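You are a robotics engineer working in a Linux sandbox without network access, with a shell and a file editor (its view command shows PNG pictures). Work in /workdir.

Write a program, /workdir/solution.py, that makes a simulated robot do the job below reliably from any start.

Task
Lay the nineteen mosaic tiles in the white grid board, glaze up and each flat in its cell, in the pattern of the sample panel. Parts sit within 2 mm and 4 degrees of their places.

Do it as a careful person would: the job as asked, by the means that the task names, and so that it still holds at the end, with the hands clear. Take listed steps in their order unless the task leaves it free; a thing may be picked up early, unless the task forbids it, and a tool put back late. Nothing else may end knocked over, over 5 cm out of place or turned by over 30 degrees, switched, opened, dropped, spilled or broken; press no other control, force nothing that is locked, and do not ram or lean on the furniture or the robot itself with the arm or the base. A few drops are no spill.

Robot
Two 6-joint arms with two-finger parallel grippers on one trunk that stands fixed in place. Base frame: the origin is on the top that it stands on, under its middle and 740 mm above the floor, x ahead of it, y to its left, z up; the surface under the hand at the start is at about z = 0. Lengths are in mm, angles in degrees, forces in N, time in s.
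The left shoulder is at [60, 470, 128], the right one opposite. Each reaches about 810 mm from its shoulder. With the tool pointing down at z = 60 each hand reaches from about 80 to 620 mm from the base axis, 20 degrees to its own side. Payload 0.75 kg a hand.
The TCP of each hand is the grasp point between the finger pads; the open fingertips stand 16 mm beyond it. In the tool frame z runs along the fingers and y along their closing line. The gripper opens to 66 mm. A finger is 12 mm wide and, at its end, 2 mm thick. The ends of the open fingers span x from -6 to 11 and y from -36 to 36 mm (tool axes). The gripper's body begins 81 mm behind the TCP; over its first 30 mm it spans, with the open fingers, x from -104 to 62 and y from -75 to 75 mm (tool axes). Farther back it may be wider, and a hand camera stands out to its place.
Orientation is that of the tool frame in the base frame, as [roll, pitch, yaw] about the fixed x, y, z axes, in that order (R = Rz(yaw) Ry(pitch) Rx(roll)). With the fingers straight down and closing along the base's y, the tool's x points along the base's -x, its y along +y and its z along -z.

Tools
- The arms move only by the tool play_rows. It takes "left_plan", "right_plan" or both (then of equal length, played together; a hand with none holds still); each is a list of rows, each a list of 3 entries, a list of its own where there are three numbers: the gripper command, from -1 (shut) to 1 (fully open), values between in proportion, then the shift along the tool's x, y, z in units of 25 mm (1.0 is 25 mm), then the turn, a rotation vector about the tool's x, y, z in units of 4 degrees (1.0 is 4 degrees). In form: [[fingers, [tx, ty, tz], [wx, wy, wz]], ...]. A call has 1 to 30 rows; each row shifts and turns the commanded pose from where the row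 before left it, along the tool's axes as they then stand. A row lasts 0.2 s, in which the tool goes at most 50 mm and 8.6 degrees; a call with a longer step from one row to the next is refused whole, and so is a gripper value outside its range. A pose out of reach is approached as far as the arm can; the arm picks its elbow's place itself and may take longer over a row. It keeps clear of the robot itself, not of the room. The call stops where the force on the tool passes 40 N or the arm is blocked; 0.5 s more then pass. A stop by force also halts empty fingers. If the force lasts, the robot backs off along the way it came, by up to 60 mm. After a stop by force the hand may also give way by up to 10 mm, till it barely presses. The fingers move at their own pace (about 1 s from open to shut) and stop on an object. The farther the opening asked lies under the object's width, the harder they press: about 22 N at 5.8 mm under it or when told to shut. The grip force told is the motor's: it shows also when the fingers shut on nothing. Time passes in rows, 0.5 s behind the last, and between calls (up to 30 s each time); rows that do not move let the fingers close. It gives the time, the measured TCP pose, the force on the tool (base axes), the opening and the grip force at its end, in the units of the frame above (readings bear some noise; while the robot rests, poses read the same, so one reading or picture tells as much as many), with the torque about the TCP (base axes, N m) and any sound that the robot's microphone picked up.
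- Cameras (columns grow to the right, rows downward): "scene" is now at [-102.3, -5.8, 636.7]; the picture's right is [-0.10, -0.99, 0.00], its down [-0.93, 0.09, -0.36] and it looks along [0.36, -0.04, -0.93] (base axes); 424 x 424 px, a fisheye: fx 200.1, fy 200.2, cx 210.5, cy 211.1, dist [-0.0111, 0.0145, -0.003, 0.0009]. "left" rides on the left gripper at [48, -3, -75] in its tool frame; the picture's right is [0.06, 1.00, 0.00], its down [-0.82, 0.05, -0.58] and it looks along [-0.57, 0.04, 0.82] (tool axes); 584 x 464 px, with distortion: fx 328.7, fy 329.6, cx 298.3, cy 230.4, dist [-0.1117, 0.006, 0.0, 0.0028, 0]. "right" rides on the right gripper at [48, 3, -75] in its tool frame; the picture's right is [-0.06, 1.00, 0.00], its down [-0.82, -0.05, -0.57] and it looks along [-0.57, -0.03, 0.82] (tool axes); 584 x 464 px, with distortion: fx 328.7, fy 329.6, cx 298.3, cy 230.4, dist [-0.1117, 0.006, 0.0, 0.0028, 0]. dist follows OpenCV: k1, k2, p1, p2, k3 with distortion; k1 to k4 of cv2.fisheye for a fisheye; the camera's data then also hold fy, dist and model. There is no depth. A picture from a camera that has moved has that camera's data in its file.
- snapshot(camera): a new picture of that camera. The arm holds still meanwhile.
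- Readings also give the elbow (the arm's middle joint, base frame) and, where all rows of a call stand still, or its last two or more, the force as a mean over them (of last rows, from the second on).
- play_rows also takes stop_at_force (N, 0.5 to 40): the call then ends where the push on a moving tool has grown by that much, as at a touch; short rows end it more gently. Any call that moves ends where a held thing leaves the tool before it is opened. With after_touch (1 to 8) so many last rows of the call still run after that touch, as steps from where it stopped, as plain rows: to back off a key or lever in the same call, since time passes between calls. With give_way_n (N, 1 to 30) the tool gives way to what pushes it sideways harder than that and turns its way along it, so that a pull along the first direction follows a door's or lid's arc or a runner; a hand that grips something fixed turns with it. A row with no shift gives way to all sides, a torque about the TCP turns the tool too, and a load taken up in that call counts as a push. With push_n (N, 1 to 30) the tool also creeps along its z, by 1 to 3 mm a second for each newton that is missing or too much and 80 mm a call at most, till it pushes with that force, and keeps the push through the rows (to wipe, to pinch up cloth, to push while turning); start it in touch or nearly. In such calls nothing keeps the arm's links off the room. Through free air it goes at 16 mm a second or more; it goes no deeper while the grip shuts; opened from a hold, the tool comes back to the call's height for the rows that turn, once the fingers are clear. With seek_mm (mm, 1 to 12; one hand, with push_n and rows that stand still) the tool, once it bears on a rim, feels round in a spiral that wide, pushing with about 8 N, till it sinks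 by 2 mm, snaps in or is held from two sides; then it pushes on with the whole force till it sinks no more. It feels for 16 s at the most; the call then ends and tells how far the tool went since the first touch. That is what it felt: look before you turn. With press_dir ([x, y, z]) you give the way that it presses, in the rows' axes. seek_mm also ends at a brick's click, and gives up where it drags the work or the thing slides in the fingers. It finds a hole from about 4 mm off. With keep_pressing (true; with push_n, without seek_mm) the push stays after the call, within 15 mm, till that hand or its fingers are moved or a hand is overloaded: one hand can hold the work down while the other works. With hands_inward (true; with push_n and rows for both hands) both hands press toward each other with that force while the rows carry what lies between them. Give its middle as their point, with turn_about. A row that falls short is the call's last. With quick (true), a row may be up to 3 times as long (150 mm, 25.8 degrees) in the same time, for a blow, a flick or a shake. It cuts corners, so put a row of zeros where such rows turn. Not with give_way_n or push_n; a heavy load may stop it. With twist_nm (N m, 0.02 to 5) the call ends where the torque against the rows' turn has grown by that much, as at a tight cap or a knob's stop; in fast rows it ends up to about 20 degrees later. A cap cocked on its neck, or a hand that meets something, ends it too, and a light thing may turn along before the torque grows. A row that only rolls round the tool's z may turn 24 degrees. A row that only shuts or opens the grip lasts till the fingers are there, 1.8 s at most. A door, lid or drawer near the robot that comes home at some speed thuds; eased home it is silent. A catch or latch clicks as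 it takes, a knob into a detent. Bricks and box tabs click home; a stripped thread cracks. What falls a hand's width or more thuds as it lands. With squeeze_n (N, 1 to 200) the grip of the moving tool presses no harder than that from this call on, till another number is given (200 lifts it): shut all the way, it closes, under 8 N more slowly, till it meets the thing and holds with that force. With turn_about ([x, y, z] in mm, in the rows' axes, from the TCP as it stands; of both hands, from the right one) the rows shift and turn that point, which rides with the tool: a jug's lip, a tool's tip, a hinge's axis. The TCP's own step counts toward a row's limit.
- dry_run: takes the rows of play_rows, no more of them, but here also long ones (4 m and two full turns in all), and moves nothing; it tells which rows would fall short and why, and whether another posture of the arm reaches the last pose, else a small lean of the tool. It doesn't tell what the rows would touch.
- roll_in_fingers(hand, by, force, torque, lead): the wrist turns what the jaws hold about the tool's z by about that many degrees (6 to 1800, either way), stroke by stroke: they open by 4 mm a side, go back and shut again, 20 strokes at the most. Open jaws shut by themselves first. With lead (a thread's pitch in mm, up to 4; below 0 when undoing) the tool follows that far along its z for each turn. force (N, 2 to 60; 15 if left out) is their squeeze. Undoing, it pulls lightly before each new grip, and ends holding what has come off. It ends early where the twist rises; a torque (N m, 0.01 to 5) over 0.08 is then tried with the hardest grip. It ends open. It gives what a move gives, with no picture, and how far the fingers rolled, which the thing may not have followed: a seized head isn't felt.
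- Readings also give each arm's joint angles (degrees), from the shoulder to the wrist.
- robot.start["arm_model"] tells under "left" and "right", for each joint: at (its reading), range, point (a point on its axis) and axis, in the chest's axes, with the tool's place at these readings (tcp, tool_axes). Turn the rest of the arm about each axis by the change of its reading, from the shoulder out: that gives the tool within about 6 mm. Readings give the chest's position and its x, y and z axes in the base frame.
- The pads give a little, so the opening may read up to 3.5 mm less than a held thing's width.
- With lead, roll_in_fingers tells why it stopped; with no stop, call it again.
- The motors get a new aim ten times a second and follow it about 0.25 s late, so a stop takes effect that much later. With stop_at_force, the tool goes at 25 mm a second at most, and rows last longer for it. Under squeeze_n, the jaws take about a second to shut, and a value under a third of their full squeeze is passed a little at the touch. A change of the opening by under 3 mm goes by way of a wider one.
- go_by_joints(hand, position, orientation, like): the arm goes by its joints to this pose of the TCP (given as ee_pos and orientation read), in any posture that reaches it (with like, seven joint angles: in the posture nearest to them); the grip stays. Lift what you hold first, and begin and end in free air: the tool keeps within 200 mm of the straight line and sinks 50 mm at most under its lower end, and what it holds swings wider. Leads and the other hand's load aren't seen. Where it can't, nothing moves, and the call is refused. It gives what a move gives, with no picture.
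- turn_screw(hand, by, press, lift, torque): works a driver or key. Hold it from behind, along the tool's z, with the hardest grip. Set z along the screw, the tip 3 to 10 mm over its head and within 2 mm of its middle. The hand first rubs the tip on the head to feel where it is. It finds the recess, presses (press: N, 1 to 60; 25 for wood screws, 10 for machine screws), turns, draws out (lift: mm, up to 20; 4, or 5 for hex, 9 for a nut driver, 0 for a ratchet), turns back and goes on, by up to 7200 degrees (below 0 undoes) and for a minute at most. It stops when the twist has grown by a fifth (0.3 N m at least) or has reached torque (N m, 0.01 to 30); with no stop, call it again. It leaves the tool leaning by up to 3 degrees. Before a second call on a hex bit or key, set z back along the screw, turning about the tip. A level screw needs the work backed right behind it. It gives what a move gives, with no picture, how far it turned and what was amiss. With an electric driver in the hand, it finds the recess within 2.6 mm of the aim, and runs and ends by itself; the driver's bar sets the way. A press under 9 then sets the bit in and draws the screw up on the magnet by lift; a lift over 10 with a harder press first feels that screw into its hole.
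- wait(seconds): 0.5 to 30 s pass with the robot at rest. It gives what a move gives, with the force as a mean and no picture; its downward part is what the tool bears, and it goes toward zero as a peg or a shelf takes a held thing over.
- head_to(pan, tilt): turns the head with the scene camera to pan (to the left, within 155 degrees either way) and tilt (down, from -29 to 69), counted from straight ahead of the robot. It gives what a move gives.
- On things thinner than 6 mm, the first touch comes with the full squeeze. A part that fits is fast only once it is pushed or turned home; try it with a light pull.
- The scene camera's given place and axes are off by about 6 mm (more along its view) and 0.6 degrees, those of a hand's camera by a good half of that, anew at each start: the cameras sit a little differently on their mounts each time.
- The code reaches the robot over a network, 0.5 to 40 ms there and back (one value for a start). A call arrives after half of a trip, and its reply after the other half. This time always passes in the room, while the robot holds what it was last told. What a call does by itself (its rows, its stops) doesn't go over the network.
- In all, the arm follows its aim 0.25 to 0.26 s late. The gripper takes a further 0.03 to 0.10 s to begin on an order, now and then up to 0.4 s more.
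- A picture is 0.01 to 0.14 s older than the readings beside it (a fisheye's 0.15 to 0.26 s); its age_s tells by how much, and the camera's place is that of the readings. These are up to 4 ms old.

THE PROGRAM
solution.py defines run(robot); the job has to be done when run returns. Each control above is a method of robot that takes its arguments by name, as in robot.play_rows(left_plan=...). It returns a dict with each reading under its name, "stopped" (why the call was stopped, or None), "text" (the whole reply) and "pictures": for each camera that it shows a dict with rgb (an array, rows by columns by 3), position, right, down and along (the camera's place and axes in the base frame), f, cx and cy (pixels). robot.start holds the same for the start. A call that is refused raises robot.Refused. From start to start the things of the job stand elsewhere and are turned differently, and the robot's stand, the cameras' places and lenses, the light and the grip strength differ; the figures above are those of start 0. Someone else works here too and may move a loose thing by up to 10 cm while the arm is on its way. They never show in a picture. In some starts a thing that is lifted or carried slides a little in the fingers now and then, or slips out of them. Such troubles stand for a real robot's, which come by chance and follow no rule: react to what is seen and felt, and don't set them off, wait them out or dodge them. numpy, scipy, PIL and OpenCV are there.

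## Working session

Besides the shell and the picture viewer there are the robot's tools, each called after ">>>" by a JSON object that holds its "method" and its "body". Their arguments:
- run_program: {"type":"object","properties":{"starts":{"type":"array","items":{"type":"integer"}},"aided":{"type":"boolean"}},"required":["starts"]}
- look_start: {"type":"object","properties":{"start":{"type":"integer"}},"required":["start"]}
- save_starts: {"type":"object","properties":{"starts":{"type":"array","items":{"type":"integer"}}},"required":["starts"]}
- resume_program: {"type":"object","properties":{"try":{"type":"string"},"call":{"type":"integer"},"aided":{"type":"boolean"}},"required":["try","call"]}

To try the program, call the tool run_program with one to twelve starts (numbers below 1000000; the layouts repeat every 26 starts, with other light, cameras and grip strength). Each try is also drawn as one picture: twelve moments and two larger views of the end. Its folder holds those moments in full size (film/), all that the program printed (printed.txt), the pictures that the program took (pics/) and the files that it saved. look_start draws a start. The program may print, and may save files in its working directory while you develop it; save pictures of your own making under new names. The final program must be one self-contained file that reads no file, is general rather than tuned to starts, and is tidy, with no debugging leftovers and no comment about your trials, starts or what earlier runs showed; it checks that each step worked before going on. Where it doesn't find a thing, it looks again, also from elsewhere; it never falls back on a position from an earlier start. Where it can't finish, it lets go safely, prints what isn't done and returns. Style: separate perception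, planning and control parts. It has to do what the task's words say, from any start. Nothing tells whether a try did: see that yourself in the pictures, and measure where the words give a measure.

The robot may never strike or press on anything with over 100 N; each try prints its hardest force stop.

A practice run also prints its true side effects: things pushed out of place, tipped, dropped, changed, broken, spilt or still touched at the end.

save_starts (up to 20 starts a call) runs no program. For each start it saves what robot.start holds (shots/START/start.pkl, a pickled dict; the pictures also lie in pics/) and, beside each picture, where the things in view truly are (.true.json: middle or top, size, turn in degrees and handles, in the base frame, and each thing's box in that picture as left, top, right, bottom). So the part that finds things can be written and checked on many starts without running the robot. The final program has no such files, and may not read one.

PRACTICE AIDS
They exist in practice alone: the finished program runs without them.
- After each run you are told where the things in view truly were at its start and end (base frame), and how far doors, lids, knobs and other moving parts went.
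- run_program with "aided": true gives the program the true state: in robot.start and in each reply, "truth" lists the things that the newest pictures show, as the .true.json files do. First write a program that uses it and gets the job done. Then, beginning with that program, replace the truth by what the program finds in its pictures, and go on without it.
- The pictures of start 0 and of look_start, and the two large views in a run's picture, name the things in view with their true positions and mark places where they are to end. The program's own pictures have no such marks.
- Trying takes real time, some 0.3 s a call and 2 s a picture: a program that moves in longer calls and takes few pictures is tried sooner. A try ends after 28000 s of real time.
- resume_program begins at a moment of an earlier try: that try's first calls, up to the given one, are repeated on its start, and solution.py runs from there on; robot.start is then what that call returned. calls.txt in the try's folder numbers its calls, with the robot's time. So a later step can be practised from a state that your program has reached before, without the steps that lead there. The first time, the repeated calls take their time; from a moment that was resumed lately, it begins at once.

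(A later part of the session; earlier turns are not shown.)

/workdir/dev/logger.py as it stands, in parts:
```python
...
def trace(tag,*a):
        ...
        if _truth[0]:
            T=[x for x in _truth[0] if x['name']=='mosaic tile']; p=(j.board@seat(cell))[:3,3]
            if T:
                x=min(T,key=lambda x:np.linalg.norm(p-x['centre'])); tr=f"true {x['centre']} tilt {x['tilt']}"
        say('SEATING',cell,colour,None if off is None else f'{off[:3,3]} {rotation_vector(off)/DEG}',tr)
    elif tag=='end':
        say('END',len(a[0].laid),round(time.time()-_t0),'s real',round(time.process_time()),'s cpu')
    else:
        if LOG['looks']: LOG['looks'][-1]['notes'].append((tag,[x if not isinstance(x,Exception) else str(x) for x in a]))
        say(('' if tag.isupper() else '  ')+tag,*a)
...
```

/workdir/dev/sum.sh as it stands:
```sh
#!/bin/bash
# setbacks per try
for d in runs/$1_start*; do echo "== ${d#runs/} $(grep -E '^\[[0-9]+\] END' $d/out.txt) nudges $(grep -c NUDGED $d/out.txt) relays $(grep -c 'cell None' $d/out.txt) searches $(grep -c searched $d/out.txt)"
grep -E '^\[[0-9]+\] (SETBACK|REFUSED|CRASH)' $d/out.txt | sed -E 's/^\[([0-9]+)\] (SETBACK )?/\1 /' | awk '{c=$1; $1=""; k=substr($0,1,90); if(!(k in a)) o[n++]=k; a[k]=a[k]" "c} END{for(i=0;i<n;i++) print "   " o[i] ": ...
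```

>>> {"method": "run_program", "body": {"starts": [2,4,9,13,15,16,17,18,19,21,22,23], "aided": true}}

```text
start 2: the program crashed; ended at 1784 s after 1163 calls; force stops 0; side effects: none; picture: runs/016_start2/film.png
truly, at the start (base frame, mm): grid board middle [319.0, 104.0, 10.0], turned -2.0 degrees; mosaic tile middle [216.0, -299.0, 15.0], turned -122.0 degrees; mosaic tile middle [521.0, 312.0, 14.0], turned -60.0 degrees; mosaic tile middle [394.0, -135.0, 20.0], turned -54.0 degrees; mosaic tile middle [283.0, 331.0, 20.0], turned -93.0 degrees; mosaic tile middle [365.0, -233.0, 20.0], turned -147.0 degrees; mosaic tile middle [359.0, -381.0, 5.0], turned 50.0 degrees; mosaic tile middle [283.0, 418.0, 20.0], turned -96.0 degrees; mosaic tile middle [199.0, -134.0, 5.0], turned 112.0 degrees; mosaic tile middle [194.0, 521.0, 5.0], turned 164.0 degrees; mosaic tile middle [549.0, -119.0, 20.0], turned 165.0 degrees; mosaic tile middle [283.0, -115.0, 20.0], turned 84.0 degrees; mosaic tile middle [564.0, -239.0, 20.0], turned -165.0 degrees; mosaic tile middle [272.0, -399.0, 5.0], turned 1.0 degrees; mosaic tile middle [382.0, 320.0, 20.0], turned 71.0 degrees; mosaic tile middle [639.0, -139.0, 5.0], turned -39.0 degrees
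truly, at the end (base frame, mm): grid board middle [319.0, 104.0, 10.0], turned -2.0 degrees; mosaic tile middle [262.0, 10.0, 21.0], turned 58.0 degrees; mosaic tile middle [323.0, 199.0, 21.0], turned -2.0 degrees; mosaic tile middle [378.0, 198.0, 21.0], turned 179.0 degrees; mosaic tile middle [234.0, 59.0, 21.0], turned -62.0 degrees; mosaic tile middle [293.0, 153.0, 21.0], turned -2.0 degrees; mosaic tile middle [264.0, 106.0, 21.0], turned -61.0 degrees; mosaic tile middle [400.0, 54.0, 21.0], turned 119.0 degrees; mosaic tile middle [430.0, 100.0, 21.0], turned -62.0 degrees; mosaic tile middle [348.0, 151.0, 21.0], turned -121.0 degrees; mosaic tile middle [319.0, 104.0, 21.0], turned 118.0 degrees; mosaic tile middle [345.0, 55.0, 21.0], turned 59.0 degrees; mosaic tile middle [209.0, 108.0, 21.0], turned 119.0 degrees; mosaic tile middle [404.0, 150.0, 21.0], turned 118.0 degrees; mosaic tile middle [289.0, 58.0, 21.0], turned 178.0 degrees; mosaic tile middle [374.0, 102.0, 21.0], turned -2.0 degrees
All 19 tiles lie flat in their cells.
Traceback (most recent call last):
  File "solution.py", line 1905, in run
    finally: pickle.dump(LOG,open('log.pkl','wb'))
             ~~~~~~~~~~~^^^^^^^^^^^^^^^^^^^^^^^^^^
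_pickle.PicklingError: Can't pickle <class '<run_path>.Grip'>: import of module '<run_path>' failed

start 4: the program crashed; ended at 1389 s after 994 calls; force stops 3, the hardest at 48 N; side effects: none; picture: runs/016_start4/film.png
truly, at the start (base frame, mm): grid board middle [295.0, 75.0, 10.0], turned 176.0 degrees; mosaic tile middle [253.0, -411.0, 16.0], turned -3.0 degrees; mosaic tile middle [555.0, 420.0, 5.0], turned 171.0 degrees; mosaic tile middle [494.0, 331.0, 20.0], turned 153.0 degrees; mosaic tile middle [446.0, -399.0, 14.0], turned 63.0 degrees; mosaic tile middle [281.0, 329.0, 20.0], turned 80.0 degrees; mosaic tile middle [394.0, 491.0, 20.0], turned -91.0 degrees; mosaic tile middle [278.0, -261.0, 20.0], turned -91.0 degrees; mosaic tile middle [459.0, -298.0, 20.0], turned 69.0 degrees; mosaic tile middle [197.0, 308.0, 5.0], turned -93.0 degrees; mosaic tile middle [488.0, -175.0, 20.0], turned -52.0 degrees; mosaic tile middle [502.0, 594.0, 5.0], turned 174.0 degrees; mosaic tile middle [149.0, -198.0, 20.0], turned 107.0 degrees; mosaic tile middle [353.0, -388.0, 20.0], turned -80.0 degrees; mosaic tile middle [352.0, -253.0, 20.0], turned -168.0 degrees; mosaic tile middle [377.0, 585.0, 5.0], turned -179.0 degrees
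truly, at the end (base frame, mm): grid board middle [295.0, 75.0, 10.0], turned 176.0 degrees; mosaic tile middle [234.0, -17.0, 21.0], turned 56.0 degrees; mosaic tile middle [302.0, 171.0, 21.0], turned 56.0 degrees; mosaic tile middle [247.0, 174.0, 21.0], turned 56.0 degrees; mosaic tile middle [215.0, 128.0, 21.0], turned 176.0 degrees; mosaic tile middle [240.0, 79.0, 21.0], turned -64.0 degrees; mosaic tile middle [326.0, 121.0, 21.0], turned 175.0 degrees; mosaic tile middle [381.0, 118.0, 21.0], turned 175.0 degrees; mosaic tile middle [406.0, 68.0, 21.0], turned -63.0 degrees; mosaic tile middle [350.0, 72.0, 21.0], turned -4.0 degrees; mosaic tile middle [296.0, 75.0, 21.0], turned -64.0 degrees; mosaic tile middle [271.0, 125.0, 21.0], turned 176.0 degrees; mosaic tile middle [357.0, 167.0, 21.0], turned -5.0 degrees; mosaic tile middle [209.0, 33.0, 21.0], turned -63.0 degrees; mosaic tile middle [265.0, 29.0, 21.0], turned -124.0 degrees; mosaic tile middle [320.0, 26.0, 21.0], turned 176.0 degrees
All 19 tiles lie flat in their cells.
Traceback (most recent call last):
  File "solution.py", line 1905, in run
    finally: pickle.dump(LOG,open('log.pkl','wb'))
             ~~~~~~~~~~~^^^^^^^^^^^^^^^^^^^^^^^^^^
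_pickle.PicklingError: Can't pickle <class '<run_path>.Grip'>: import of module '<run_path>' failed

start 9: the program crashed; ended at 1354 s after 928 calls; force stops 1, the hardest at 40 N; side effects: none; picture: runs/016_start9/film.png
truly, at the start (base frame, mm): grid board middle [363.0, 96.0, 10.0], turned -90.0 degrees; mosaic tile middle [222.0, -164.0, 5.0], turned -13.0 degrees; mosaic tile middle [471.0, 333.0, 20.0], turned 86.0 degrees; mosaic tile middle [188.0, -336.0, 5.0], turned 159.0 degrees; mosaic tile middle [256.0, 601.0, 5.0], turned -109.0 degrees; mosaic tile middle [285.0, 416.0, 20.0], turned -84.0 degrees; mosaic tile middle [574.0, -338.0, 20.0], turned 6.0 degrees; mosaic tile middle [327.0, -141.0, 20.0], turned 66.0 degrees; mosaic tile middle [202.0, 409.0, 5.0], turned -4.0 degrees; mosaic tile middle [397.0, -301.0, 20.0], turned -157.0 degrees; mosaic tile middle [366.0, 315.0, 20.0], turned -39.0 degrees; mosaic tile middle [350.0, -403.0, 5.0], turned -126.0 degrees; mosaic tile middle [441.0, -402.0, 5.0], turned 162.0 degrees; mosaic tile middle [441.0, -168.0, 20.0], turned 8.0 degrees; mosaic tile middle [258.0, 488.0, 20.0], turned -81.0 degrees; mosaic tile middle [530.0, -134.0, 20.0], turned 167.0 degrees
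truly, at the end (base frame, mm): grid board middle [363.0, 97.0, 10.0], turned -90.0 degrees; mosaic tile middle [458.0, 41.0, 21.0], turned 30.0 degrees; mosaic tile middle [315.0, 179.0, 21.0], turned -31.0 degrees; mosaic tile middle [459.0, 152.0, 21.0], turned -150.0 degrees; mosaic tile middle [314.0, 14.0, 21.0], turned 151.0 degrees; mosaic tile middle [363.0, 152.0, 21.0], turned -150.0 degrees; mosaic tile middle [315.0, 125.0, 21.0], turned -150.0 degrees; mosaic tile middle [458.0, 97.0, 21.0], turned 150.0 degrees; mosaic tile middle [267.0, 152.0, 21.0], turned -151.0 degrees; mosaic tile middle [363.0, 42.0, 21.0], turned -149.0 degrees; mosaic tile middle [363.0, 97.0, 21.0], turned 150.0 degrees; mosaic tile middle [411.0, 69.0, 21.0], turned 30.0 degrees; mosaic tile middle [267.0, 42.0, 21.0], turned -90.0 degrees; mosaic tile middle [411.0, 14.0, 21.0], turned -150.0 degrees; mosaic tile middle [315.0, 70.0, 21.0], turned 30.0 degrees; mosaic tile middle [411.0, 124.0, 21.0], turned -150.0 degrees
All 19 tiles lie flat in their cells.
Traceback (most recent call last):
  File "solution.py", line 1905, in run
    finally: pickle.dump(LOG,open('log.pkl','wb'))
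             ~~~~~~~~~~~^^^^^^^^^^^^^^^^^^^^^^^^^^
_pickle.PicklingError: Can't pickle <class '<run_path>.Grip'>: import of module '<run_path>' failed

start 13: the program crashed; ended at 1288 s after 997 calls; force stops 0; side effects: none; picture: runs/016_start13/film.png
truly, at the start (base frame, mm): grid board middle [336.0, 93.0, 10.0], turned -92.0 degrees; mosaic tile middle [441.0, -389.0, 16.0], turned -53.0 degrees; mosaic tile middle [553.0, 329.0, 5.0], turned -153.0 degrees; mosaic tile middle [192.0, -296.0, 5.0], turned -53.0 degrees; mosaic tile middle [208.0, 348.0, 13.0], turned -96.0 degrees; mosaic tile middle [283.0, 331.0, 20.0], turned -93.0 degrees; mosaic tile middle [402.0, -123.0, 20.0], turned -38.0 degrees; mosaic tile middle [594.0, -250.0, 20.0], turned 134.0 degrees; mosaic tile middle [191.0, 506.0, 5.0], turned 150.0 degrees; mosaic tile middle [627.0, -168.0, 20.0], turned 91.0 degrees; mosaic tile middle [299.0, -115.0, 20.0], turned 93.0 degrees; mosaic tile middle [227.0, -391.0, 5.0], turned -92.0 degrees; mosaic tile middle [503.0, -248.0, 20.0], turned -99.0 degrees; mosaic tile middle [411.0, -274.0, 20.0], turned 39.0 degrees; mosaic tile middle [561.0, 438.0, 5.0], turned 149.0 degrees; mosaic tile middle [561.0, -363.0, 20.0], turned -49.0 degrees
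truly, at the end (base frame, mm): grid board middle [336.0, 93.0, 10.0], turned -92.0 degrees; mosaic tile middle [332.0, -17.0, 21.0], turned -92.0 degrees; mosaic tile middle [292.0, 177.0, 21.0], turned 28.0 degrees; mosaic tile middle [243.0, 151.0, 21.0], turned 28.0 degrees; mosaic tile middle [381.0, 8.0, 21.0], turned -151.0 degrees; mosaic tile middle [290.0, 122.0, 21.0], turned -152.0 degrees; mosaic tile middle [287.0, 67.0, 21.0], turned -152.0 degrees; mosaic tile middle [241.0, 96.0, 21.0], turned 88.0 degrees; mosaic tile middle [430.0, 34.0, 21.0], turned -152.0 degrees; mosaic tile middle [334.0, 38.0, 21.0], turned 28.0 degrees; mosaic tile middle [337.0, 93.0, 21.0], turned 148.0 degrees; mosaic tile middle [339.0, 148.0, 21.0], turned 28.0 degrees; mosaic tile middle [434.0, 144.0, 21.0], turned -32.0 degrees; mosaic tile middle [285.0, 12.0, 21.0], turned 28.0 degrees; mosaic tile middle [384.0, 63.0, 21.0], turned 28.0 degrees; mosaic tile middle [385.0, 119.0, 21.0], turned -92.0 degrees
All 19 tiles lie flat in their cells.
Traceback (most recent call last):
  File "solution.py", line 1905, in run
    finally: pickle.dump(LOG,open('log.pkl','wb'))
             ~~~~~~~~~~~^^^^^^^^^^^^^^^^^^^^^^^^^^
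_pickle.PicklingError: Can't pickle <class '<run_path>.Grip'>: import of module '<run_path>' failed

start 15: the program crashed; ended at 1184 s after 836 calls; force stops 0; side effects: none; picture: runs/016_start15/film.png
truly, at the start (base frame, mm): grid board middle [357.0, 101.0, 10.0], turned -91.0 degrees; mosaic tile middle [245.0, -344.0, 20.0], turned 135.0 degrees; mosaic tile middle [457.0, 344.0, 20.0], turned 102.0 degrees; mosaic tile middle [558.0, 359.0, 5.0], turned -101.0 degrees; mosaic tile middle [394.0, -124.0, 20.0], turned -145.0 degrees; mosaic tile middle [481.0, 601.0, 5.0], turned 96.0 degrees; mosaic tile middle [186.0, 344.0, 5.0], turned -103.0 degrees; mosaic tile middle [187.0, -101.0, 5.0], turned -84.0 degrees; mosaic tile middle [460.0, -231.0, 20.0], turned 137.0 degrees; mosaic tile middle [483.0, 503.0, 20.0], turned 52.0 degrees; mosaic tile middle [509.0, -144.0, 20.0], turned -173.0 degrees; mosaic tile middle [221.0, 517.0, 15.0], turned -120.0 degrees; mosaic tile middle [334.0, -405.0, 5.0], turned 110.0 degrees; mosaic tile middle [509.0, -318.0, 20.0], turned -2.0 degrees; mosaic tile middle [565.0, -228.0, 20.0], turned 18.0 degrees; mosaic tile middle [337.0, 567.0, 15.0], turned -2.0 degrees
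truly, at the end (base frame, mm): grid board middle [357.0, 101.0, 10.0], turned -91.0 degrees; mosaic tile middle [260.0, 46.0, 21.0], turned -91.0 degrees; mosaic tile middle [405.0, 183.0, 21.0], turned -31.0 degrees; mosaic tile middle [358.0, 212.0, 21.0], turned -151.0 degrees; mosaic tile middle [452.0, 99.0, 21.0], turned -151.0 degrees; mosaic tile middle [405.0, 128.0, 21.0], turned 29.0 degrees; mosaic tile middle [308.0, 75.0, 21.0], turned -151.0 degrees; mosaic tile middle [261.0, 102.0, 21.0], turned -151.0 degrees; mosaic tile middle [453.0, 155.0, 21.0], turned 149.0 degrees; mosaic tile middle [358.0, 156.0, 21.0], turned -31.0 degrees; mosaic tile middle [356.0, 101.0, 21.0], turned 149.0 degrees; mosaic tile middle [404.0, 73.0, 21.0], turned 89.0 degrees; mosaic tile middle [452.0, 45.0, 21.0], turned 150.0 degrees; mosaic tile middle [404.0, 18.0, 21.0], turned 148.0 degrees; mosaic tile middle [356.0, 46.0, 21.0], turned -31.0 degrees; mosaic tile middle [309.0, 129.0, 21.0], turned 29.0 degrees
All 19 tiles lie flat in their cells.
Traceback (most recent call last):
  File "solution.py", line 1905, in run
    finally: pickle.dump(LOG,open('log.pkl','wb'))
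             ~~~~~~~~~~~^^^^^^^^^^^^^^^^^^^^^^^^^^
_pickle.PicklingError: Can't pickle <class '<run_path>.Grip'>: import of module '<run_path>' failed

start 16: the program crashed; ended at 2656 s after 1547 calls; force stops 0; side effects: none; picture: runs/016_start16/film.png
truly, at the start (base frame, mm): grid board middle [308.0, 77.0, 10.0], turned -6.0 degrees; mosaic tile middle [196.0, -384.0, 16.0], turned 44.0 degrees; mosaic tile middle [484.0, 530.0, 20.0], turned -106.0 degrees; mosaic tile middle [567.0, 360.0, 5.0], turned 134.0 degrees; mosaic tile middle [225.0, -299.0, 20.0], turned -78.0 degrees; mosaic tile middle [302.0, 593.0, 5.0], turned -138.0 degrees; mosaic tile middle [191.0, 389.0, 5.0], turned 58.0 degrees; mosaic tile middle [407.0, -429.0, 5.0], turned 176.0 degrees; mosaic tile middle [409.0, -262.0, 20.0], turned 27.0 degrees; mosaic tile middle [458.0, 447.0, 20.0], turned 162.0 degrees; mosaic tile middle [382.0, -154.0, 20.0], turned 26.0 degrees; mosaic tile middle [283.0, 505.0, 20.0], turned -91.0 degrees; mosaic tile middle [188.0, -206.0, 20.0], turned 130.0 degrees; mosaic tile middle [396.0, -349.0, 20.0], turned -161.0 degrees; mosaic tile middle [502.0, -247.0, 20.0], turned 141.0 degrees; mosaic tile middle [448.0, 319.0, 20.0], turned -19.0 degrees
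truly, at the end (base frame, mm): grid board middle [308.0, 77.0, 10.0], turned -6.0 degrees; mosaic tile middle [196.0, -384.0, 16.0], turned 44.0 degrees; mosaic tile middle [319.0, 172.0, 21.0], turned 114.0 degrees; mosaic tile middle [373.0, 166.0, 21.0], turned 53.0 degrees; mosaic tile middle [221.0, 38.0, 21.0], turned 54.0 degrees; mosaic tile middle [286.0, 128.0, 21.0], turned -126.0 degrees; mosaic tile middle [331.0, 26.0, 21.0], turned 54.0 degrees; mosaic tile middle [298.0, -18.0, 21.0], turned -126.0 degrees; mosaic tile middle [419.0, 65.0, 21.0], turned -6.0 degrees; mosaic tile middle [253.0, 83.0, 21.0], turned 114.0 degrees; mosaic tile middle [309.0, 76.0, 21.0], turned -126.0 degrees; mosaic tile middle [340.0, 121.0, 21.0], turned -126.0 degrees; mosaic tile middle [199.0, 89.0, 21.0], turned 54.0 degrees; mosaic tile middle [385.0, 21.0, 21.0], turned -7.0 degrees; mosaic tile middle [276.0, 33.0, 21.0], turned -66.0 degrees; mosaic tile middle [363.0, 72.0, 21.0], turned 174.0 degrees
Gave up: no tile can be brought to an open cell.
Not done: 1 tiles aren't laid, 0 aren't checked.
Traceback (most recent call last):
  File "solution.py", line 1905, in run
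    finally: pickle.dump(LOG,open('log.pkl','wb'))
             ~~~~~~~~~~~^^^^^^^^^^^^^^^^^^^^^^^^^^
_pickle.PicklingError: Can't pickle <class '<run_path>.Grip'>: import of module '<run_path>' failed

start 17: the program crashed; ended at 1199 s after 862 calls; force stops 0; side effects: none; picture: runs/016_start17/film.png
truly, at the start (base frame, mm): grid board middle [257.0, 111.0, 10.0], turned 4.0 degrees; mosaic tile middle [193.0, -347.0, 20.0], turned -114.0 degrees; mosaic tile middle [225.0, 336.0, 20.0], turned -176.0 degrees; mosaic tile middle [319.0, -263.0, 20.0], turned -75.0 degrees; mosaic tile middle [139.0, 326.0, 5.0], turned -90.0 degrees; mosaic tile middle [350.0, -402.0, 5.0], turned 59.0 degrees; mosaic tile middle [531.0, -279.0, 20.0], turned 165.0 degrees; mosaic tile middle [519.0, -111.0, 20.0], turned -46.0 degrees; mosaic tile middle [209.0, 544.0, 20.0], turned 129.0 degrees; mosaic tile middle [213.0, -98.0, 20.0], turned 20.0 degrees; mosaic tile middle [410.0, -305.0, 20.0], turned -96.0 degrees; mosaic tile middle [418.0, -171.0, 20.0], turned -37.0 degrees; mosaic tile middle [193.0, -206.0, 20.0], turned -171.0 degrees; mosaic tile middle [218.0, 417.0, 20.0], turned -15.0 degrees; mosaic tile middle [323.0, -147.0, 20.0], turned 149.0 degrees; firing batt middle [366.0, -218.0, 8.0], turned -90.0 degrees
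truly, at the end (base frame, mm): grid board middle [257.0, 111.0, 10.0], turned 4.0 degrees; mosaic tile middle [320.0, 20.0, 21.0], turned 124.0 degrees; mosaic tile middle [336.0, 164.0, 21.0], turned 65.0 degrees; mosaic tile middle [304.0, 210.0, 21.0], turned 65.0 degrees; mosaic tile middle [344.0, 69.0, 21.0], turned -175.0 degrees; mosaic tile middle [289.0, 65.0, 21.0], turned 64.0 degrees; mosaic tile middle [233.0, 61.0, 21.0], turned -116.0 degrees; mosaic tile middle [265.0, 15.0, 21.0], turned 65.0 degrees; mosaic tile middle [210.0, 11.0, 21.0], turned -116.0 degrees; mosaic tile middle [281.0, 161.0, 21.0], turned -55.0 degrees; mosaic tile middle [257.0, 110.0, 21.0], turned -116.0 degrees; mosaic tile middle [312.0, 115.0, 21.0], turned 65.0 degrees; mosaic tile middle [367.0, 119.0, 21.0], turned -115.0 degrees; mosaic tile middle [178.0, 56.0, 21.0], turned -56.0 degrees; mosaic tile middle [203.0, 106.0, 21.0], turned 4.0 degrees; mosaic tile middle [226.0, 157.0, 21.0], turned -116.0 degrees
All 19 tiles lie flat in their cells.
Traceback (most recent call last):
  File "solution.py", line 1905, in run
    finally: pickle.dump(LOG,open('log.pkl','wb'))
             ~~~~~~~~~~~^^^^^^^^^^^^^^^^^^^^^^^^^^
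_pickle.PicklingError: Can't pickle <class '<run_path>.Grip'>: import of module '<run_path>' failed

start 18: the program crashed; ended at 1337 s after 1015 calls; force stops 0; side effects: none; picture: runs/016_start18/film.png
truly, at the start (base frame, mm): grid board middle [363.0, 46.0, 10.0], turned -90.0 degrees; mosaic tile middle [354.0, -455.0, 5.0], turned 113.0 degrees; mosaic tile middle [457.0, 489.0, 20.0], turned 115.0 degrees; mosaic tile middle [236.0, 268.0, 20.0], turned 43.0 degrees; mosaic tile middle [371.0, -178.0, 20.0], turned -26.0 degrees; mosaic tile middle [274.0, 536.0, 5.0], turned 107.0 degrees; mosaic tile middle [361.0, 364.0, 20.0], turned -96.0 degrees; mosaic tile middle [193.0, -331.0, 5.0], turned -3.0 degrees; mosaic tile middle [242.0, -447.0, 5.0], turned -100.0 degrees; mosaic tile middle [184.0, 415.0, 5.0], turned 90.0 degrees; mosaic tile middle [452.0, -431.0, 14.0], turned -121.0 degrees; mosaic tile middle [479.0, 360.0, 20.0], turned 19.0 degrees; mosaic tile middle [193.0, -158.0, 5.0], turned -140.0 degrees; mosaic tile middle [544.0, -347.0, 20.0], turned -143.0 degrees; mosaic tile middle [267.0, -350.0, 20.0], turned 171.0 degrees; mosaic tile middle [565.0, 324.0, 5.0], turned 19.0 degrees
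truly, at the end (base frame, mm): grid board middle [363.0, 46.0, 10.0], turned -90.0 degrees; mosaic tile middle [267.0, -9.0, 21.0], turned -150.0 degrees; mosaic tile middle [411.0, 129.0, 21.0], turned 30.0 degrees; mosaic tile middle [459.0, 101.0, 21.0], turned -90.0 degrees; mosaic tile middle [459.0, 46.0, 21.0], turned -90.0 degrees; mosaic tile middle [411.0, 19.0, 21.0], turned 150.0 degrees; mosaic tile middle [363.0, 102.0, 21.0], turned 150.0 degrees; mosaic tile middle [315.0, -37.0, 21.0], turned 30.0 degrees; mosaic tile middle [363.0, -64.0, 21.0], turned -149.0 degrees; mosaic tile middle [363.0, -9.0, 21.0], turned 30.0 degrees; mosaic tile middle [363.0, 46.0, 21.0], turned -30.0 degrees; mosaic tile middle [410.0, 74.0, 21.0], turned -90.0 degrees; mosaic tile middle [268.0, 101.0, 21.0], turned 150.0 degrees; mosaic tile middle [411.0, -37.0, 21.0], turned -150.0 degrees; mosaic tile middle [315.0, 19.0, 21.0], turned -29.0 degrees; mosaic tile middle [315.0, 73.0, 21.0], turned -150.0 degrees
All 19 tiles lie flat in their cells.
Traceback (most recent call last):
  File "solution.py", line 1905, in run
    finally: pickle.dump(LOG,open('log.pkl','wb'))
             ~~~~~~~~~~~^^^^^^^^^^^^^^^^^^^^^^^^^^
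_pickle.PicklingError: Can't pickle <class '<run_path>.Grip'>: import of module '<run_path>' failed

start 19: the program crashed; ended at 1362 s after 1031 calls; force stops 3, the hardest at 40 N; side effects: none; picture: runs/016_start19/film.png
truly, at the start (base frame, mm): grid board middle [363.0, 46.0, 10.0], turned -90.0 degrees; mosaic tile middle [366.0, -270.0, 20.0], turned -104.0 degrees; mosaic tile middle [421.0, 346.0, 20.0], turned -44.0 degrees; mosaic tile middle [587.0, -334.0, 20.0], turned -94.0 degrees; mosaic tile middle [316.0, 316.0, 20.0], turned -64.0 degrees; mosaic tile middle [189.0, -261.0, 5.0], turned -153.0 degrees; mosaic tile middle [501.0, -445.0, 5.0], turned -50.0 degrees; mosaic tile middle [267.0, 547.0, 5.0], turned 66.0 degrees; mosaic tile middle [605.0, -236.0, 15.0], turned 106.0 degrees; mosaic tile middle [211.0, -156.0, 13.0], turned 96.0 degrees; mosaic tile middle [283.0, -461.0, 5.0], turned 17.0 degrees; mosaic tile middle [620.0, -153.0, 5.0], turned 177.0 degrees; mosaic tile middle [446.0, -165.0, 20.0], turned -83.0 degrees; mosaic tile middle [192.0, 321.0, 5.0], turned -117.0 degrees; mosaic tile middle [199.0, 451.0, 5.0], turned 176.0 degrees; mosaic tile middle [461.0, -325.0, 20.0], turned -77.0 degrees
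truly, at the end (base frame, mm): grid board middle [363.0, 46.0, 10.0], turned -90.0 degrees; mosaic tile middle [267.0, -9.0, 21.0], turned 30.0 degrees; mosaic tile middle [315.0, 129.0, 21.0], turned 30.0 degrees; mosaic tile middle [363.0, 156.0, 21.0], turned -151.0 degrees; mosaic tile middle [459.0, 47.0, 21.0], turned 30.0 degrees; mosaic tile middle [410.0, 19.0, 21.0], turned -150.0 degrees; mosaic tile middle [410.0, 74.0, 21.0], turned -90.0 degrees; mosaic tile middle [267.0, 46.0, 21.0], turned -150.0 degrees; mosaic tile middle [363.0, -65.0, 21.0], turned -90.0 degrees; mosaic tile middle [363.0, 101.0, 21.0], turned 29.0 degrees; mosaic tile middle [362.0, 46.0, 21.0], turned 150.0 degrees; mosaic tile middle [315.0, 19.0, 21.0], turned 30.0 degrees; mosaic tile middle [267.0, 101.0, 21.0], turned -30.0 degrees; mosaic tile middle [316.0, -36.0, 21.0], turned 30.0 degrees; mosaic tile middle [363.0, -8.0, 21.0], turned -150.0 degrees; mosaic tile middle [315.0, 74.0, 21.0], turned -150.0 degrees
All 19 tiles lie flat in their cells.
Traceback (most recent call last):
  File "solution.py", line 1905, in run
    finally: pickle.dump(LOG,open('log.pkl','wb'))
             ~~~~~~~~~~~^^^^^^^^^^^^^^^^^^^^^^^^^^
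_pickle.PicklingError: Can't pickle <class '<run_path>.Grip'>: import of module '<run_path>' failed

start 21: the program crashed; ended at 1716 s after 1069 calls; force stops 5, the hardest at 40 N; side effects: none; picture: runs/016_start21/film.png
truly, at the start (base frame, mm): grid board middle [322.0, 20.0, 10.0], turned -86.0 degrees; mosaic tile middle [296.0, -418.0, 20.0], turned -12.0 degrees; mosaic tile middle [309.0, 464.0, 20.0], turned 138.0 degrees; mosaic tile middle [482.0, 528.0, 5.0], turned 49.0 degrees; mosaic tile middle [366.0, -223.0, 20.0], turned 170.0 degrees; mosaic tile middle [186.0, 289.0, 5.0], turned 66.0 degrees; mosaic tile middle [569.0, 212.0, 5.0], turned -77.0 degrees; mosaic tile middle [269.0, -267.0, 5.0], turned 129.0 degrees; mosaic tile middle [538.0, -291.0, 20.0], turned 22.0 degrees; mosaic tile middle [429.0, 441.0, 20.0], turned -44.0 degrees; mosaic tile middle [436.0, -245.0, 20.0], turned 165.0 degrees; mosaic tile middle [461.0, 247.0, 20.0], turned -53.0 degrees; mosaic tile middle [434.0, -367.0, 20.0], turned -77.0 degrees; mosaic tile middle [575.0, -511.0, 20.0], turned -80.0 degrees; mosaic tile middle [436.0, -545.0, 5.0], turned 36.0 degrees; mosaic tile middle [216.0, 473.0, 5.0], turned 15.0 degrees
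truly, at the end (base frame, mm): grid board middle [322.0, 20.0, 10.0], turned -86.0 degrees; mosaic tile middle [230.0, -41.0, 21.0], turned 33.0 degrees; mosaic tile middle [365.0, 105.0, 21.0], turned -146.0 degrees; mosaic tile middle [415.0, 82.0, 21.0], turned 33.0 degrees; mosaic tile middle [418.0, 26.0, 21.0], turned 94.0 degrees; mosaic tile middle [368.0, 51.0, 21.0], turned -26.0 degrees; mosaic tile middle [276.0, -10.0, 21.0], turned -147.0 degrees; mosaic tile middle [227.0, 14.0, 21.0], turned -86.0 degrees; mosaic tile middle [223.0, 69.0, 21.0], turned -146.0 degrees; mosaic tile middle [319.0, 76.0, 21.0], turned 34.0 degrees; mosaic tile middle [323.0, 21.0, 21.0], turned -146.0 degrees; mosaic tile middle [273.0, 45.0, 21.0], turned -87.0 degrees; mosaic tile middle [421.0, -29.0, 21.0], turned -146.0 degrees; mosaic tile middle [279.0, -65.0, 21.0], turned -147.0 degrees; mosaic tile middle [326.0, -35.0, 21.0], turned 95.0 degrees; mosaic tile middle [372.0, -4.0, 21.0], turned -146.0 degrees
All 19 tiles lie flat in their cells.
Traceback (most recent call last):
  File "solution.py", line 1905, in run
    finally: pickle.dump(LOG,open('log.pkl','wb'))
             ~~~~~~~~~~~^^^^^^^^^^^^^^^^^^^^^^^^^^
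_pickle.PicklingError: Can't pickle <class '<run_path>.Grip'>: import of module '<run_path>' failed

start 22: the program crashed; ended at 1447 s after 1203 calls; force stops 1, the hardest at 40 N; side effects: none; picture: runs/016_start22/film.png
truly, at the start (base frame, mm): grid board middle [292.0, -10.0, 10.0], turned -176.0 degrees; mosaic tile middle [206.0, -404.0, 5.0], turned 53.0 degrees; mosaic tile middle [524.0, 223.0, 13.0], turned 13.0 degrees; mosaic tile middle [358.0, 502.0, 5.0], turned 179.0 degrees; mosaic tile middle [185.0, -302.0, 5.0], turned 106.0 degrees; mosaic tile middle [450.0, 429.0, 20.0], turned -69.0 degrees; mosaic tile middle [185.0, 371.0, 5.0], turned -142.0 degrees; mosaic tile middle [558.0, -367.0, 20.0], turned 71.0 degrees; mosaic tile middle [334.0, -413.0, 20.0], turned 67.0 degrees; mosaic tile middle [365.0, 300.0, 20.0], turned -70.0 degrees; mosaic tile middle [581.0, -218.0, 20.0], turned 172.0 degrees; mosaic tile middle [251.0, 196.0, 20.0], turned 79.0 degrees; mosaic tile middle [258.0, -222.0, 20.0], turned -75.0 degrees; mosaic tile middle [340.0, -513.0, 5.0], turned 81.0 degrees; mosaic tile middle [434.0, -339.0, 20.0], turned 133.0 degrees; mosaic tile middle [549.0, 398.0, 5.0], turned -79.0 degrees
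truly, at the end (base frame, mm): grid board middle [293.0, -7.0, 10.0], turned -177.0 degrees; mosaic tile middle [243.0, -106.0, 21.0], turned -176.0 degrees; mosaic tile middle [299.0, -103.0, 21.0], turned 63.0 degrees; mosaic tile middle [233.0, 86.0, 21.0], turned 63.0 degrees; mosaic tile middle [373.0, 45.0, 21.0], turned -56.0 degrees; mosaic tile middle [317.0, 42.0, 21.0], turned 123.0 degrees; mosaic tile middle [269.0, -56.0, 21.0], turned -57.0 degrees; mosaic tile middle [379.0, -50.0, 21.0], turned 64.0 degrees; mosaic tile middle [183.0, -14.0, 21.0], turned -57.0 degrees; mosaic tile middle [349.0, -3.0, 21.0], turned -117.0 degrees; mosaic tile middle [293.0, -6.0, 21.0], turned -57.0 degrees; mosaic tile middle [238.0, -10.0, 21.0], turned -177.0 degrees; mosaic tile middle [404.0, 0.0, 21.0], turned -177.0 degrees; mosaic tile middle [213.0, -60.0, 21.0], turned 63.0 degrees; mosaic tile middle [324.0, -53.0, 21.0], turned 124.0 degrees; mosaic tile middle [263.0, 39.0, 21.0], turned 124.0 degrees
All 19 tiles lie flat in their cells.
Traceback (most recent call last):
  File "solution.py", line 1905, in run
    finally: pickle.dump(LOG,open('log.pkl','wb'))
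             ~~~~~~~~~~~^^^^^^^^^^^^^^^^^^^^^^^^^^
_pickle.PicklingError: Can't pickle <class '<run_path>.Grip'>: import of module '<run_path>' failed

start 23: the program crashed; ended at 1317 s after 955 calls; force stops 1, the hardest at 40 N; side effects: none; picture: runs/016_start23/film.png
truly, at the start (base frame, mm): grid board middle [317.0, 60.0, 10.0], turned -85.0 degrees; mosaic tile middle [289.0, -352.0, 20.0], turned -71.0 degrees; mosaic tile middle [570.0, 426.0, 20.0], turned -119.0 degrees; mosaic tile middle [604.0, 299.0, 18.0], turned 126.0 degrees; mosaic tile middle [491.0, -307.0, 20.0], turned 160.0 degrees; mosaic tile middle [187.0, 372.0, 5.0], turned -177.0 degrees; mosaic tile middle [368.0, 308.0, 20.0], turned 103.0 degrees; mosaic tile middle [385.0, -302.0, 20.0], turned -152.0 degrees; mosaic tile middle [192.0, -374.0, 5.0], turned -136.0 degrees; mosaic tile middle [480.0, 388.0, 20.0], turned 13.0 degrees; mosaic tile middle [623.0, -212.0, 5.0], turned -74.0 degrees; mosaic tile middle [332.0, 525.0, 17.0], turned -24.0 degrees; mosaic tile middle [378.0, -182.0, 20.0], turned -171.0 degrees; mosaic tile middle [455.0, -448.0, 5.0], turned -61.0 degrees; mosaic tile middle [358.0, -460.0, 5.0], turned -35.0 degrees; mosaic tile middle [513.0, 566.0, 5.0], turned 133.0 degrees
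truly, at the end (base frame, mm): grid board middle [317.0, 60.0, 10.0], turned -85.0 degrees; mosaic tile middle [217.0, 108.0, 21.0], turned 95.0 degrees; mosaic tile middle [358.0, 147.0, 21.0], turned 154.0 degrees; mosaic tile middle [226.0, -3.0, 21.0], turned 34.0 degrees; mosaic tile middle [263.0, 138.0, 21.0], turned -25.0 degrees; mosaic tile middle [367.0, 37.0, 21.0], turned -145.0 degrees; mosaic tile middle [266.0, 84.0, 21.0], turned -25.0 degrees; mosaic tile middle [371.0, -19.0, 21.0], turned -146.0 degrees; mosaic tile middle [325.0, -51.0, 21.0], turned 155.0 degrees; mosaic tile middle [362.0, 92.0, 21.0], turned -25.0 degrees; mosaic tile middle [317.0, 60.0, 21.0], turned -25.0 degrees; mosaic tile middle [271.0, 29.0, 21.0], turned 34.0 degrees; mosaic tile middle [408.0, 123.0, 21.0], turned 95.0 degrees; mosaic tile middle [276.0, -26.0, 21.0], turned -25.0 degrees; mosaic tile middle [321.0, 5.0, 21.0], turned -85.0 degrees; mosaic tile middle [313.0, 115.0, 21.0], turned -145.0 degrees
All 19 tiles lie flat in their cells.
Traceback (most recent call last):
  File "solution.py", line 1905, in run
    finally: pickle.dump(LOG,open('log.pkl','wb'))
             ~~~~~~~~~~~^^^^^^^^^^^^^^^^^^^^^^^^^^
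_pickle.PicklingError: Can't pickle <class '<run_path>.Grip'>: import of module '<run_path>' failed
```

```bash
cd /workdir && sed -i 's/\[x if not isinstance(x,Exception) else str(x) for x in a\]/[x if isinstance(x,(int,float,str,np.ndarray,np.generic)) else str(x) for x in a]/' dev/logger.py && dev/sum.sh 016; ls -la runs/016_start16/ ; ls runs/016_start16/pics | wc -l;  ls runs/016_start16/pics | head -5;  ls runs/016_start16/pics | tail -3; grep -E "tile \w+ \[ *(18|19|20)[0-9]\.[0-9]* +-3[789]" runs/016_start16/out.txt | head; grep -E "searched|MOVE 1[78]" runs/016_start16/out.txt | cut -c1-140
```

```text
== 016_start13 [997] END 19 1410 s real 142 s cpu nudges 1 relays 0 searches 1
    lay: a tile doesn't come to rest over its place: 120 252 672
    lay: the left arm was stopped: stopped in row 7 (left hand): the held thing left the tool: 160
    the left arm was stopped: stopped in row 7 (left hand): the held thing left the tool; the: 160
    a tile can't be made out from close by: 364
    lay: the right arm was stopped: stopped in row 7 (right hand): the held thing left the to: 443
    the right arm was stopped: stopped in row 7 (right hand): the held thing left the tool; t: 443
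    a tile is no longer where it was: 583
== 016_start15 [836] END 19 1219 s real 135 s cpu nudges 1 relays 1 searches 1
    lay: the left arm was stopped: stopped in row 16 (left hand): the held thing left the too: 212
    the left arm was stopped: stopped in row 16 (left hand): the held thing left the tool; th: 212
    a tile is no longer where it was: 217
== 016_start16 [1547] END 18 2423 s real 445 s cpu nudges 0 relays 4 searches 12
    lay: a tile doesn't come to rest over its place: 391
    the fingers didn't close on a tile: 687 717 736
    the fingers don't get down beside a tile: 704
    a tile is no longer where it was: 739 950 1315 1317 1537 1539
    no tile can be brought to an open cell: 1317 1539
== 016_start17 [862] END 19 1270 s real 134 s cpu nudges 2 relays 0 searches 1
    lay: the board can't be made out from the hand: 163
    lay: a tile doesn't come to rest over its place: 442
== 016_start18 [1015] END 19 1413 s real 152 s cpu nudges 0 relays 0 searches 2
    a tile can't be made out from close by: 66
    a tile is no longer where it was: 156
    lay: the board is no longer where it was: 453 457
    lay: a tile doesn't come to rest over its place: 579 636 693
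    a tile doesn't come to rest over its place: 693
    lay: the tile in the fingers can't be made out: 759 760 761
    the tile in the fingers can't be made out: 761
== 016_start19 [1031] END 19 1343 s real 124 s cpu nudges 0 relays 1 searches 1
    lay: a tile doesn't come to rest over its place: 122 172 516 678
    the left arm was stopped: stopped in row 1 (left hand): the force on the tool passed its : 199 867 879
    the fingers don't get down beside a tile: 743
== 016_start2 [1163] END 19 1705 s real 238 s cpu nudges 1 relays 1 searches 4
    the fingers don't get down beside a tile: 286 824
    lay: a tile doesn't come to rest over its place: 458 1005
    lay: the board is no longer where it was: 741
    a tile is no longer where it was: 805
== 016_start21 [1069] END 19 1748 s real 287 s cpu nudges 0 relays 0 searches 4
    a tile can't be made out from close by: 58
    a tile is no longer where it was: 158
    lay: the right arm was stopped: stopped in row 7 (right hand): the held thing left the to: 333
    the right arm was stopped: stopped in row 7 (right hand): the held thing left the tool; t: 333
    the left arm was stopped: stopped in row 12 (left hand): the arm was blocked (upper arm o: 386
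    the left arm fell short of its aim: 419 498
    the left arm was stopped: stopped in row 4 (left hand): the force on the tool passed its : 422 501
    the left arm was stopped: stopped in row 8 (left hand): the force on the tool passed its : 455
    the left arm was stopped: stopped in row 5 (left hand): the force on the tool passed its : 540 543
    the left arm was stopped: stopped in row 9 (left hand): the arm was blocked (upper arm on: 578
    lay: a tile doesn't come to rest over its place: 952
== 016_start22 [1203] END 19 1510 s real 139 s cpu nudges 0 relays 0 searches 2
    a tile can't be made out from close by: 70
    lay: a tile doesn't come to rest over its place: 138 402 457 768 819 879
    a tile is no longer where it was: 196
    lay: the left arm was stopped: stopped in row 19 (left hand): the held thing left the too: 591
    the left arm was stopped: stopped in row 19 (left hand): the held thing left the tool; th: 591
    a tile doesn't come to rest over its place: 879
    the left arm was stopped: stopped in row 1 (left hand): the force on the tool passed its : 965
== 016_start23 [955] END 19 1381 s real 142 s cpu nudges 2 relays 1 searches 2
    a tile can't be made out from close by: 88
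    a tile is no longer where it was: 91
    lay: the left arm was stopped: stopped in row 7 (left hand): the held thing left the tool: 336
    the left arm was stopped: stopped in row 7 (left hand): the held thing left the tool; the: 336
    lay: a tile doesn't come to rest over its place: 635 696
    the right arm was stopped: stopped in row 1 (right hand): the force on the tool passed it: 744
== 016_start4 [994] END 19 1460 s real 161 s cpu nudges 1 relays 0 searches 3
    lay: the left arm was stopped: stopped in row 10 (left hand): the held thing left the too: 141
    the left arm was stopped: stopped in row 10 (left hand): the held thing left the tool; th: 141
    lay: the left arm was stopped: stopped in row 8 (left hand): the held thing left the tool: 238
    the left arm was stopped: stopped in row 8 (left hand): the held thing left the tool; the: 238
    lay: the left arm was stopped: stopped in row 9 (left hand): the held thing left the tool: 251
    the left arm was stopped: stopped in row 9 (left hand): the held thing left the tool; the: 251
    a tile can't be made out from close by: 282
    lay: a tile doesn't come to rest over its place: 495
    lay: the right arm was stopped: stopped in row 7 (right hand): the held thing left the to: 596
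    the right arm was stopped: stopped in row 7 (right hand): the held thing left the tool; t: 596
    a tile is no longer where it was: 679
    the right arm was stopped: stopped in row 3 (right hand): the force on the tool passed it: 766 838 849
== 016_start9 [928] END 19 1325 s real 131 s cpu nudges 0 relays 3 searches 2
    the fingers don't get down beside a tile: 155 831
    lay: the left arm was stopped: stopped in row 7 (left hand): the held thing left the tool: 173
    the left arm was stopped: stopped in row 7 (left hand): the held thing left the tool; the: 173
    the left arm was stopped: stopped in row 1 (left hand): the force on the tool passed its : 613
    lay: a tile doesn't come to rest over its place: 760
    lay: the right arm fell short of its aim: 848
total 8684
drwxr-xr-x  4 agent agent    4096 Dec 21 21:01 .
drwxr-xr-x 49 agent agent    4096 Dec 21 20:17 ..
-rw-r--r--  1 agent agent   34997 Jan  1  1970 calls.txt
drwxr-xr-x  2 agent agent    4096 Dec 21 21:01 film
-rw-r--r--  1 agent agent 1002428 Jan  1  1970 film.png
-rw-r--r--  1 agent agent 7612187 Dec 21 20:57 log.pkl
-rw-r--r--  1 agent agent   77745 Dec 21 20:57 out.txt
drwxr-xr-x  2 agent agent   36864 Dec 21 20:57 pics
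-rw-r--r--  1 agent agent     592 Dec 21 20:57 printed.txt
-rw-r--r--  1 agent agent   95606 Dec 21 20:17 solution.py
978
000_left.json
000_left.png
000_right.json
000_right.png
000_scene.json
994_right.png
999_right.json
999_right.png
[51]   tile green [ 195.5 -387.8   15.5] 22 d 345 err [ 1.5 -3.4 -5.3] true tilt 22
[472]   tile green [ 197.6 -387.5   20.2] 24 d 325 err [ 3.7 -3.1 -0.6] true tilt 22
[504]   tile green [ 196.4 -388.5   19.4] 22 d 364 err [ 2.4 -4.2 -1.5] true tilt 22
[506]   tile green [ 197.7 -385.1   20.4] 23 d 357 err [ 3.7 -0.8 -0.5] true tilt 22
[541]   tile green [ 197.8 -386.4   18.7] 23 d 259 err [ 3.8 -2.1 -2.2] true tilt 22
[551]   tile green [ 199.  -386.    13.4] 0 d 276 err [ 3.  -2.1 -7.9] true tilt 22
[554]   tile green [ 197.3 -386.9   18.3] 22 d 220 err [ 3.2 -2.5 -2.6] true tilt 22
[557]   tile green [ 198.3 -385.7   17.8] 22 d 267 err [ 4.3 -1.4 -3.1] true tilt 22
[623]   tile green [ 195.4 -387.2   16.8] 21 d 264 err [ 1.2 -2.9 -4.1] true tilt 22
[625]   tile green [ 200.1 -386.5   18. ] 0 d 262 err [ 4.1 -2.5 -3.3] true tilt 22
[51]   searched 19 {}
[521]   searched 11 {'orange': 1}
[599]   searched 11 {'orange': 1}
[672]   searched 13 {'orange': 1}
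[1055] MOVE 17 right blue [ 411.1 -430.7    5.3] tilt 0 grip 0 0 0 cell 6 cost 1.8
[1099] MOVE 18 right green [ 197.3 -386.9   18.3] tilt 22 grip 30 0 0 cell 2 cost 5.7
[1155]   searched 1 {'green': 1}
[1237]   searched 1 {'green': 1}
[1308]   searched 3 {'green': 1}
[1312] MOVE 18 right white [195.4  89.4  21.2] tilt 1 grip -5 0 0 cell None cost 12.1
[1315] MOVE 18 right white [217.5  35.6  18.6] tilt 1 grip 0 0 0 cell None cost 17.1
[1321]   searched 1 {}
[1321] MOVE 18 right green [ 197.5 -387.6   18. ] tilt 23 grip 30 0 0 cell 2 cost 5.8
[1377]   searched 1 {'green': 1}
[1455]   searched 1 {'green': 1}
[1530]   searched 3 {'green': 1}
[1534] MOVE 18 right white [195.3  89.2  21.3] tilt 1 grip -5 0 0 cell None cost 12.1
[1537] MOVE 18 right white [217.2  35.4  18.4] tilt 1 grip 0 0 0 cell None cost 17.1
[1543]   searched 1 {}
[1543] MOVE 18 right green [ 197.5 -387.    18.5] tilt 23 grip 30 0 0 cell 2 cost 5.7
```

```bash
cd /workdir && grep -E "^\[(109[0-9]|110[0-9]|131[0-9]|132[0-9])\]" runs/016_start16/out.txt | grep -v "board fit"| cut -c1-190; grep -E "^\[(46[0-9]|6[789][0-9]|7[0-4][0-9])\]" runs/016_start16/out.txt | grep -v "board\|  tile" | cut -c1-190 | head -70
```

```text
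[1091]   settled 6 1.38 [ 0.3  0.3  1.4  0.2 -1.5 -0.1]
[1092]   held kept 0.78 [-0.1 -0.   0. ]
[1092]   held tips [ 0.9 -0.4 -7. ] pitch -1.7 roll 0.9 yaw 0.0 w 49.7
[1092]   board [307.7  77.4  16.1] 174.18 0.16
[1092]   lay 3 [-0.4 -0.4 -1.1 -0.   1.5  0.1]
[1092] RELEASE [-0.4 -0.4 -1.1 -0.   1.5  0.1]
[1093]   opening 55.5 55.9
[1097]   board [308.2  76.9  15.3] 174.09 0.23
[1099]   board [307.7  78.1  16.8] 174.09 0.21
[1099]   apparent blue 0.83 42 [ 0.6 -0. ] 0.7
[1099]   apparent blue 0.84 42 [ 0.4 -0.1] 0.6
[1099] SEATING 6 blue [ 0.7 -0.   0.4] [0.  0.  0.6] true [298.0, -18.0, 21.0] tilt 0
[1099] MOVE 18 right green [ 197.3 -386.9   18.3] tilt 22 grip 30 0 0 cell 2 cost 5.7
[1101]   tile white [ 199.7 -386.1   17.1] 0 d 165 err [ 3.7 -2.1 -4.2] true tilt 22
[1101]   aim 2.0 2.0 [1.  1.  0.2 0.  0.  0.3] Grip(flat=2, pitch=np.float64(0.5235987755982988), slide=0, twist=0.0)
[1103]   tile green [ 196.4 -387.8   17.8] 22 d 336 err [ 2.3 -3.5 -3.1] true tilt 22
[1312]   board again [313.  82.  16.] 174.0887744004106
[1312] MOVE 18 right white [195.4  89.4  21.2] tilt 1 grip -5 0 0 cell None cost 12.1
[1315] SETBACK a tile is no longer where it was
[1315] MOVE 18 right white [217.5  35.6  18.6] tilt 1 grip 0 0 0 cell None cost 17.1
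[1317] SETBACK a tile is no longer where it was
[1317] SETBACK no tile can be brought to an open cell
[1321]   tile green [ 197.5 -387.6   18. ] 23 d 337 err [ 3.5 -3.2 -2.9] true tilt 22
[1321]   searched 1 {}
[1321] MOVE 18 right green [ 197.5 -387.6   18. ] tilt 23 grip 30 0 0 cell 2 cost 5.8
[1323]   tile white [ 199.9 -386.    17.5] 0 d 163 err [ 3.9 -2.  -3.8] true tilt 22
[1323]   aim 3.5 3.5 [1.  1.  0.2 0.  0.  0.3] Grip(flat=2, pitch=np.float64(0.5235987755982988), slide=0, twist=0.0)
[1325]   tile green [ 196.4 -387.8   17.4] 22 d 336 err [ 2.4 -3.5 -3.4] true tilt 22
[463]   apparent white 0.84 42 [-0.  -0.3] 0.3
[463]   apparent white 0.81 42 [ 0.5 -0.4] 0.2
[463] SEATING 14 white [-0.1 -0.2 -0.8] [0.  0.  0.2] true [253.0, 83.0, 21.0] tilt 0
[463] MOVE 9 right orange [ 384.2 -154.4   21.6] tilt 0 grip -10 0 0 cell 9 cost 1.8
[468]   aim 0.2 0.1 [0. 0. 0. 0. 0. 0.] Grip(flat=4, pitch=np.float64(-0.17453292519943295), slide=0, twist=0.0)
[672]   searched 13 {'orange': 1}
[677] MOVE 9 left white [362.   67.4  25.5] tilt 1 grip 0 0 0 cell 4 cost -0.1
[679]   aim 0.5 0.5 [0. 0. 0. 0. 0. 0.] Grip(flat=0, pitch=np.float64(0.0), slide=0, twist=0.0)
[681]   near [ 3.8  3.6 -3.4] 2.4 [364.9  76.3  27.5]
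[683]   near [2.5 1.2 3.6] 0.8 [362.9  75.4  24.1]
[685]   settled 1 0.83 [-0.7 -0.9  0.8  0.7  0.1 -0.2]
[686]   opening 0 57.9
[687]   opening 66.0 65.9
[687] SETBACK the fingers didn't close on a tile
[688] MOVE 9 left white [362.9  75.4  24.1] tilt 1 grip 0 0 0 cell 4 cost 5.9
[690]   aim 4.9 4.9 [0. 0. 0. 0. 0. 0.] Grip(flat=0, pitch=np.float64(0.0), slide=0, twist=0.0)
[692]   near [ 3.6  2.  -5. ] 3.2 [367.6  76.7  25.1]
[693]   opening 59.0 58.8
[697]   settled 4 2.5 [-2.1  1.3 -2.7  3.1 -3.7  0.3]
[704]   settled 6 4.79 [-0.1  0.  -4.8  2.7  1.8  0.2]
[704] SETBACK the fingers don't get down beside a tile
[706]   opening 66.0 65.9
[706] MOVE 9 left white [367.6  76.7  25.1] tilt 3 grip 0 0 0 cell 4 cost 12.0
[708]   aim 8.0 8.0 [0. 0. 0. 0. 0. 0.] Grip(flat=0, pitch=np.float64(0.0), slide=0, twist=0.0)
[710]   near [0.2 0.7 4.4] 0.7 [363.7  74.9  22.3]
[711]   opening 59.0 58.8
[713]   settled 2 0.99 [ 0.2 -0.2 -1.5  0.   0.3 -0. ]
[715]   settled 1 0.71 [ 0.1 -0.  -0.7  0.   0.3 -0. ]
[716]   opening 0 57.8
[717]   opening 66.0 66.4
[717] SETBACK the fingers didn't close on a tile
[718] MOVE 9 left white [363.7  74.9  22.3] tilt 1 grip 0 0 0 cell 4 cost 17.9
[720]   aim 13.1 12.7 [0. 0. 0. 0. 0. 0.] Grip(flat=0, pitch=np.float64(0.0), slide=0, twist=0.0)
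[722]   near [4.2 3.  0. ] 2.6 [365.4  76.5  27.2]
[724]   near [2.1 0.2 4.6] 0.5 [363.2  75.3  24. ]
[725]   opening 59.0 58.9
[727]   settled 2 0.78 [ 0.5  0.4 -1.2 -1.3  0.7  0.1]
[734]   settled 6 1.67 [-0.1  0.4 -1.7  0.3 -0.1  0.2]
[735]   opening 0 0.0
[736]   opening 66.0 65.9
[736] SETBACK the fingers didn't close on a tile
[737] MOVE 9 left white [195.1  89.4  20.4] tilt 1 grip 0 0 0 cell 4 cost -0.1
[739] SETBACK a tile is no longer where it was
[739] MOVE 9 left white [447.2 322.1  25.2] tilt 0 grip 0 0 0 cell 4 cost -0.7
[741]   aim 0.0 0.0 [0. 0. 0. 0. 0. 0.] Grip(flat=3, pitch=np.float64(0.0), slide=0, twist=0.0)
[743]   near [-1.1 -0.7  1.2] 1.1 [446.2 319.6  24. ]
[745]   settled 1 0.66 [ 1.1  0.1  0.1 -0.1  0.3 -0.1]
[746]   opening 0 49.7
[748]   held fit 0.91 30
[748]   held tips [ 0.3 -0.6 -7. ] pitch -1.5 roll -0.4 yaw -0.1 w 49.7
```

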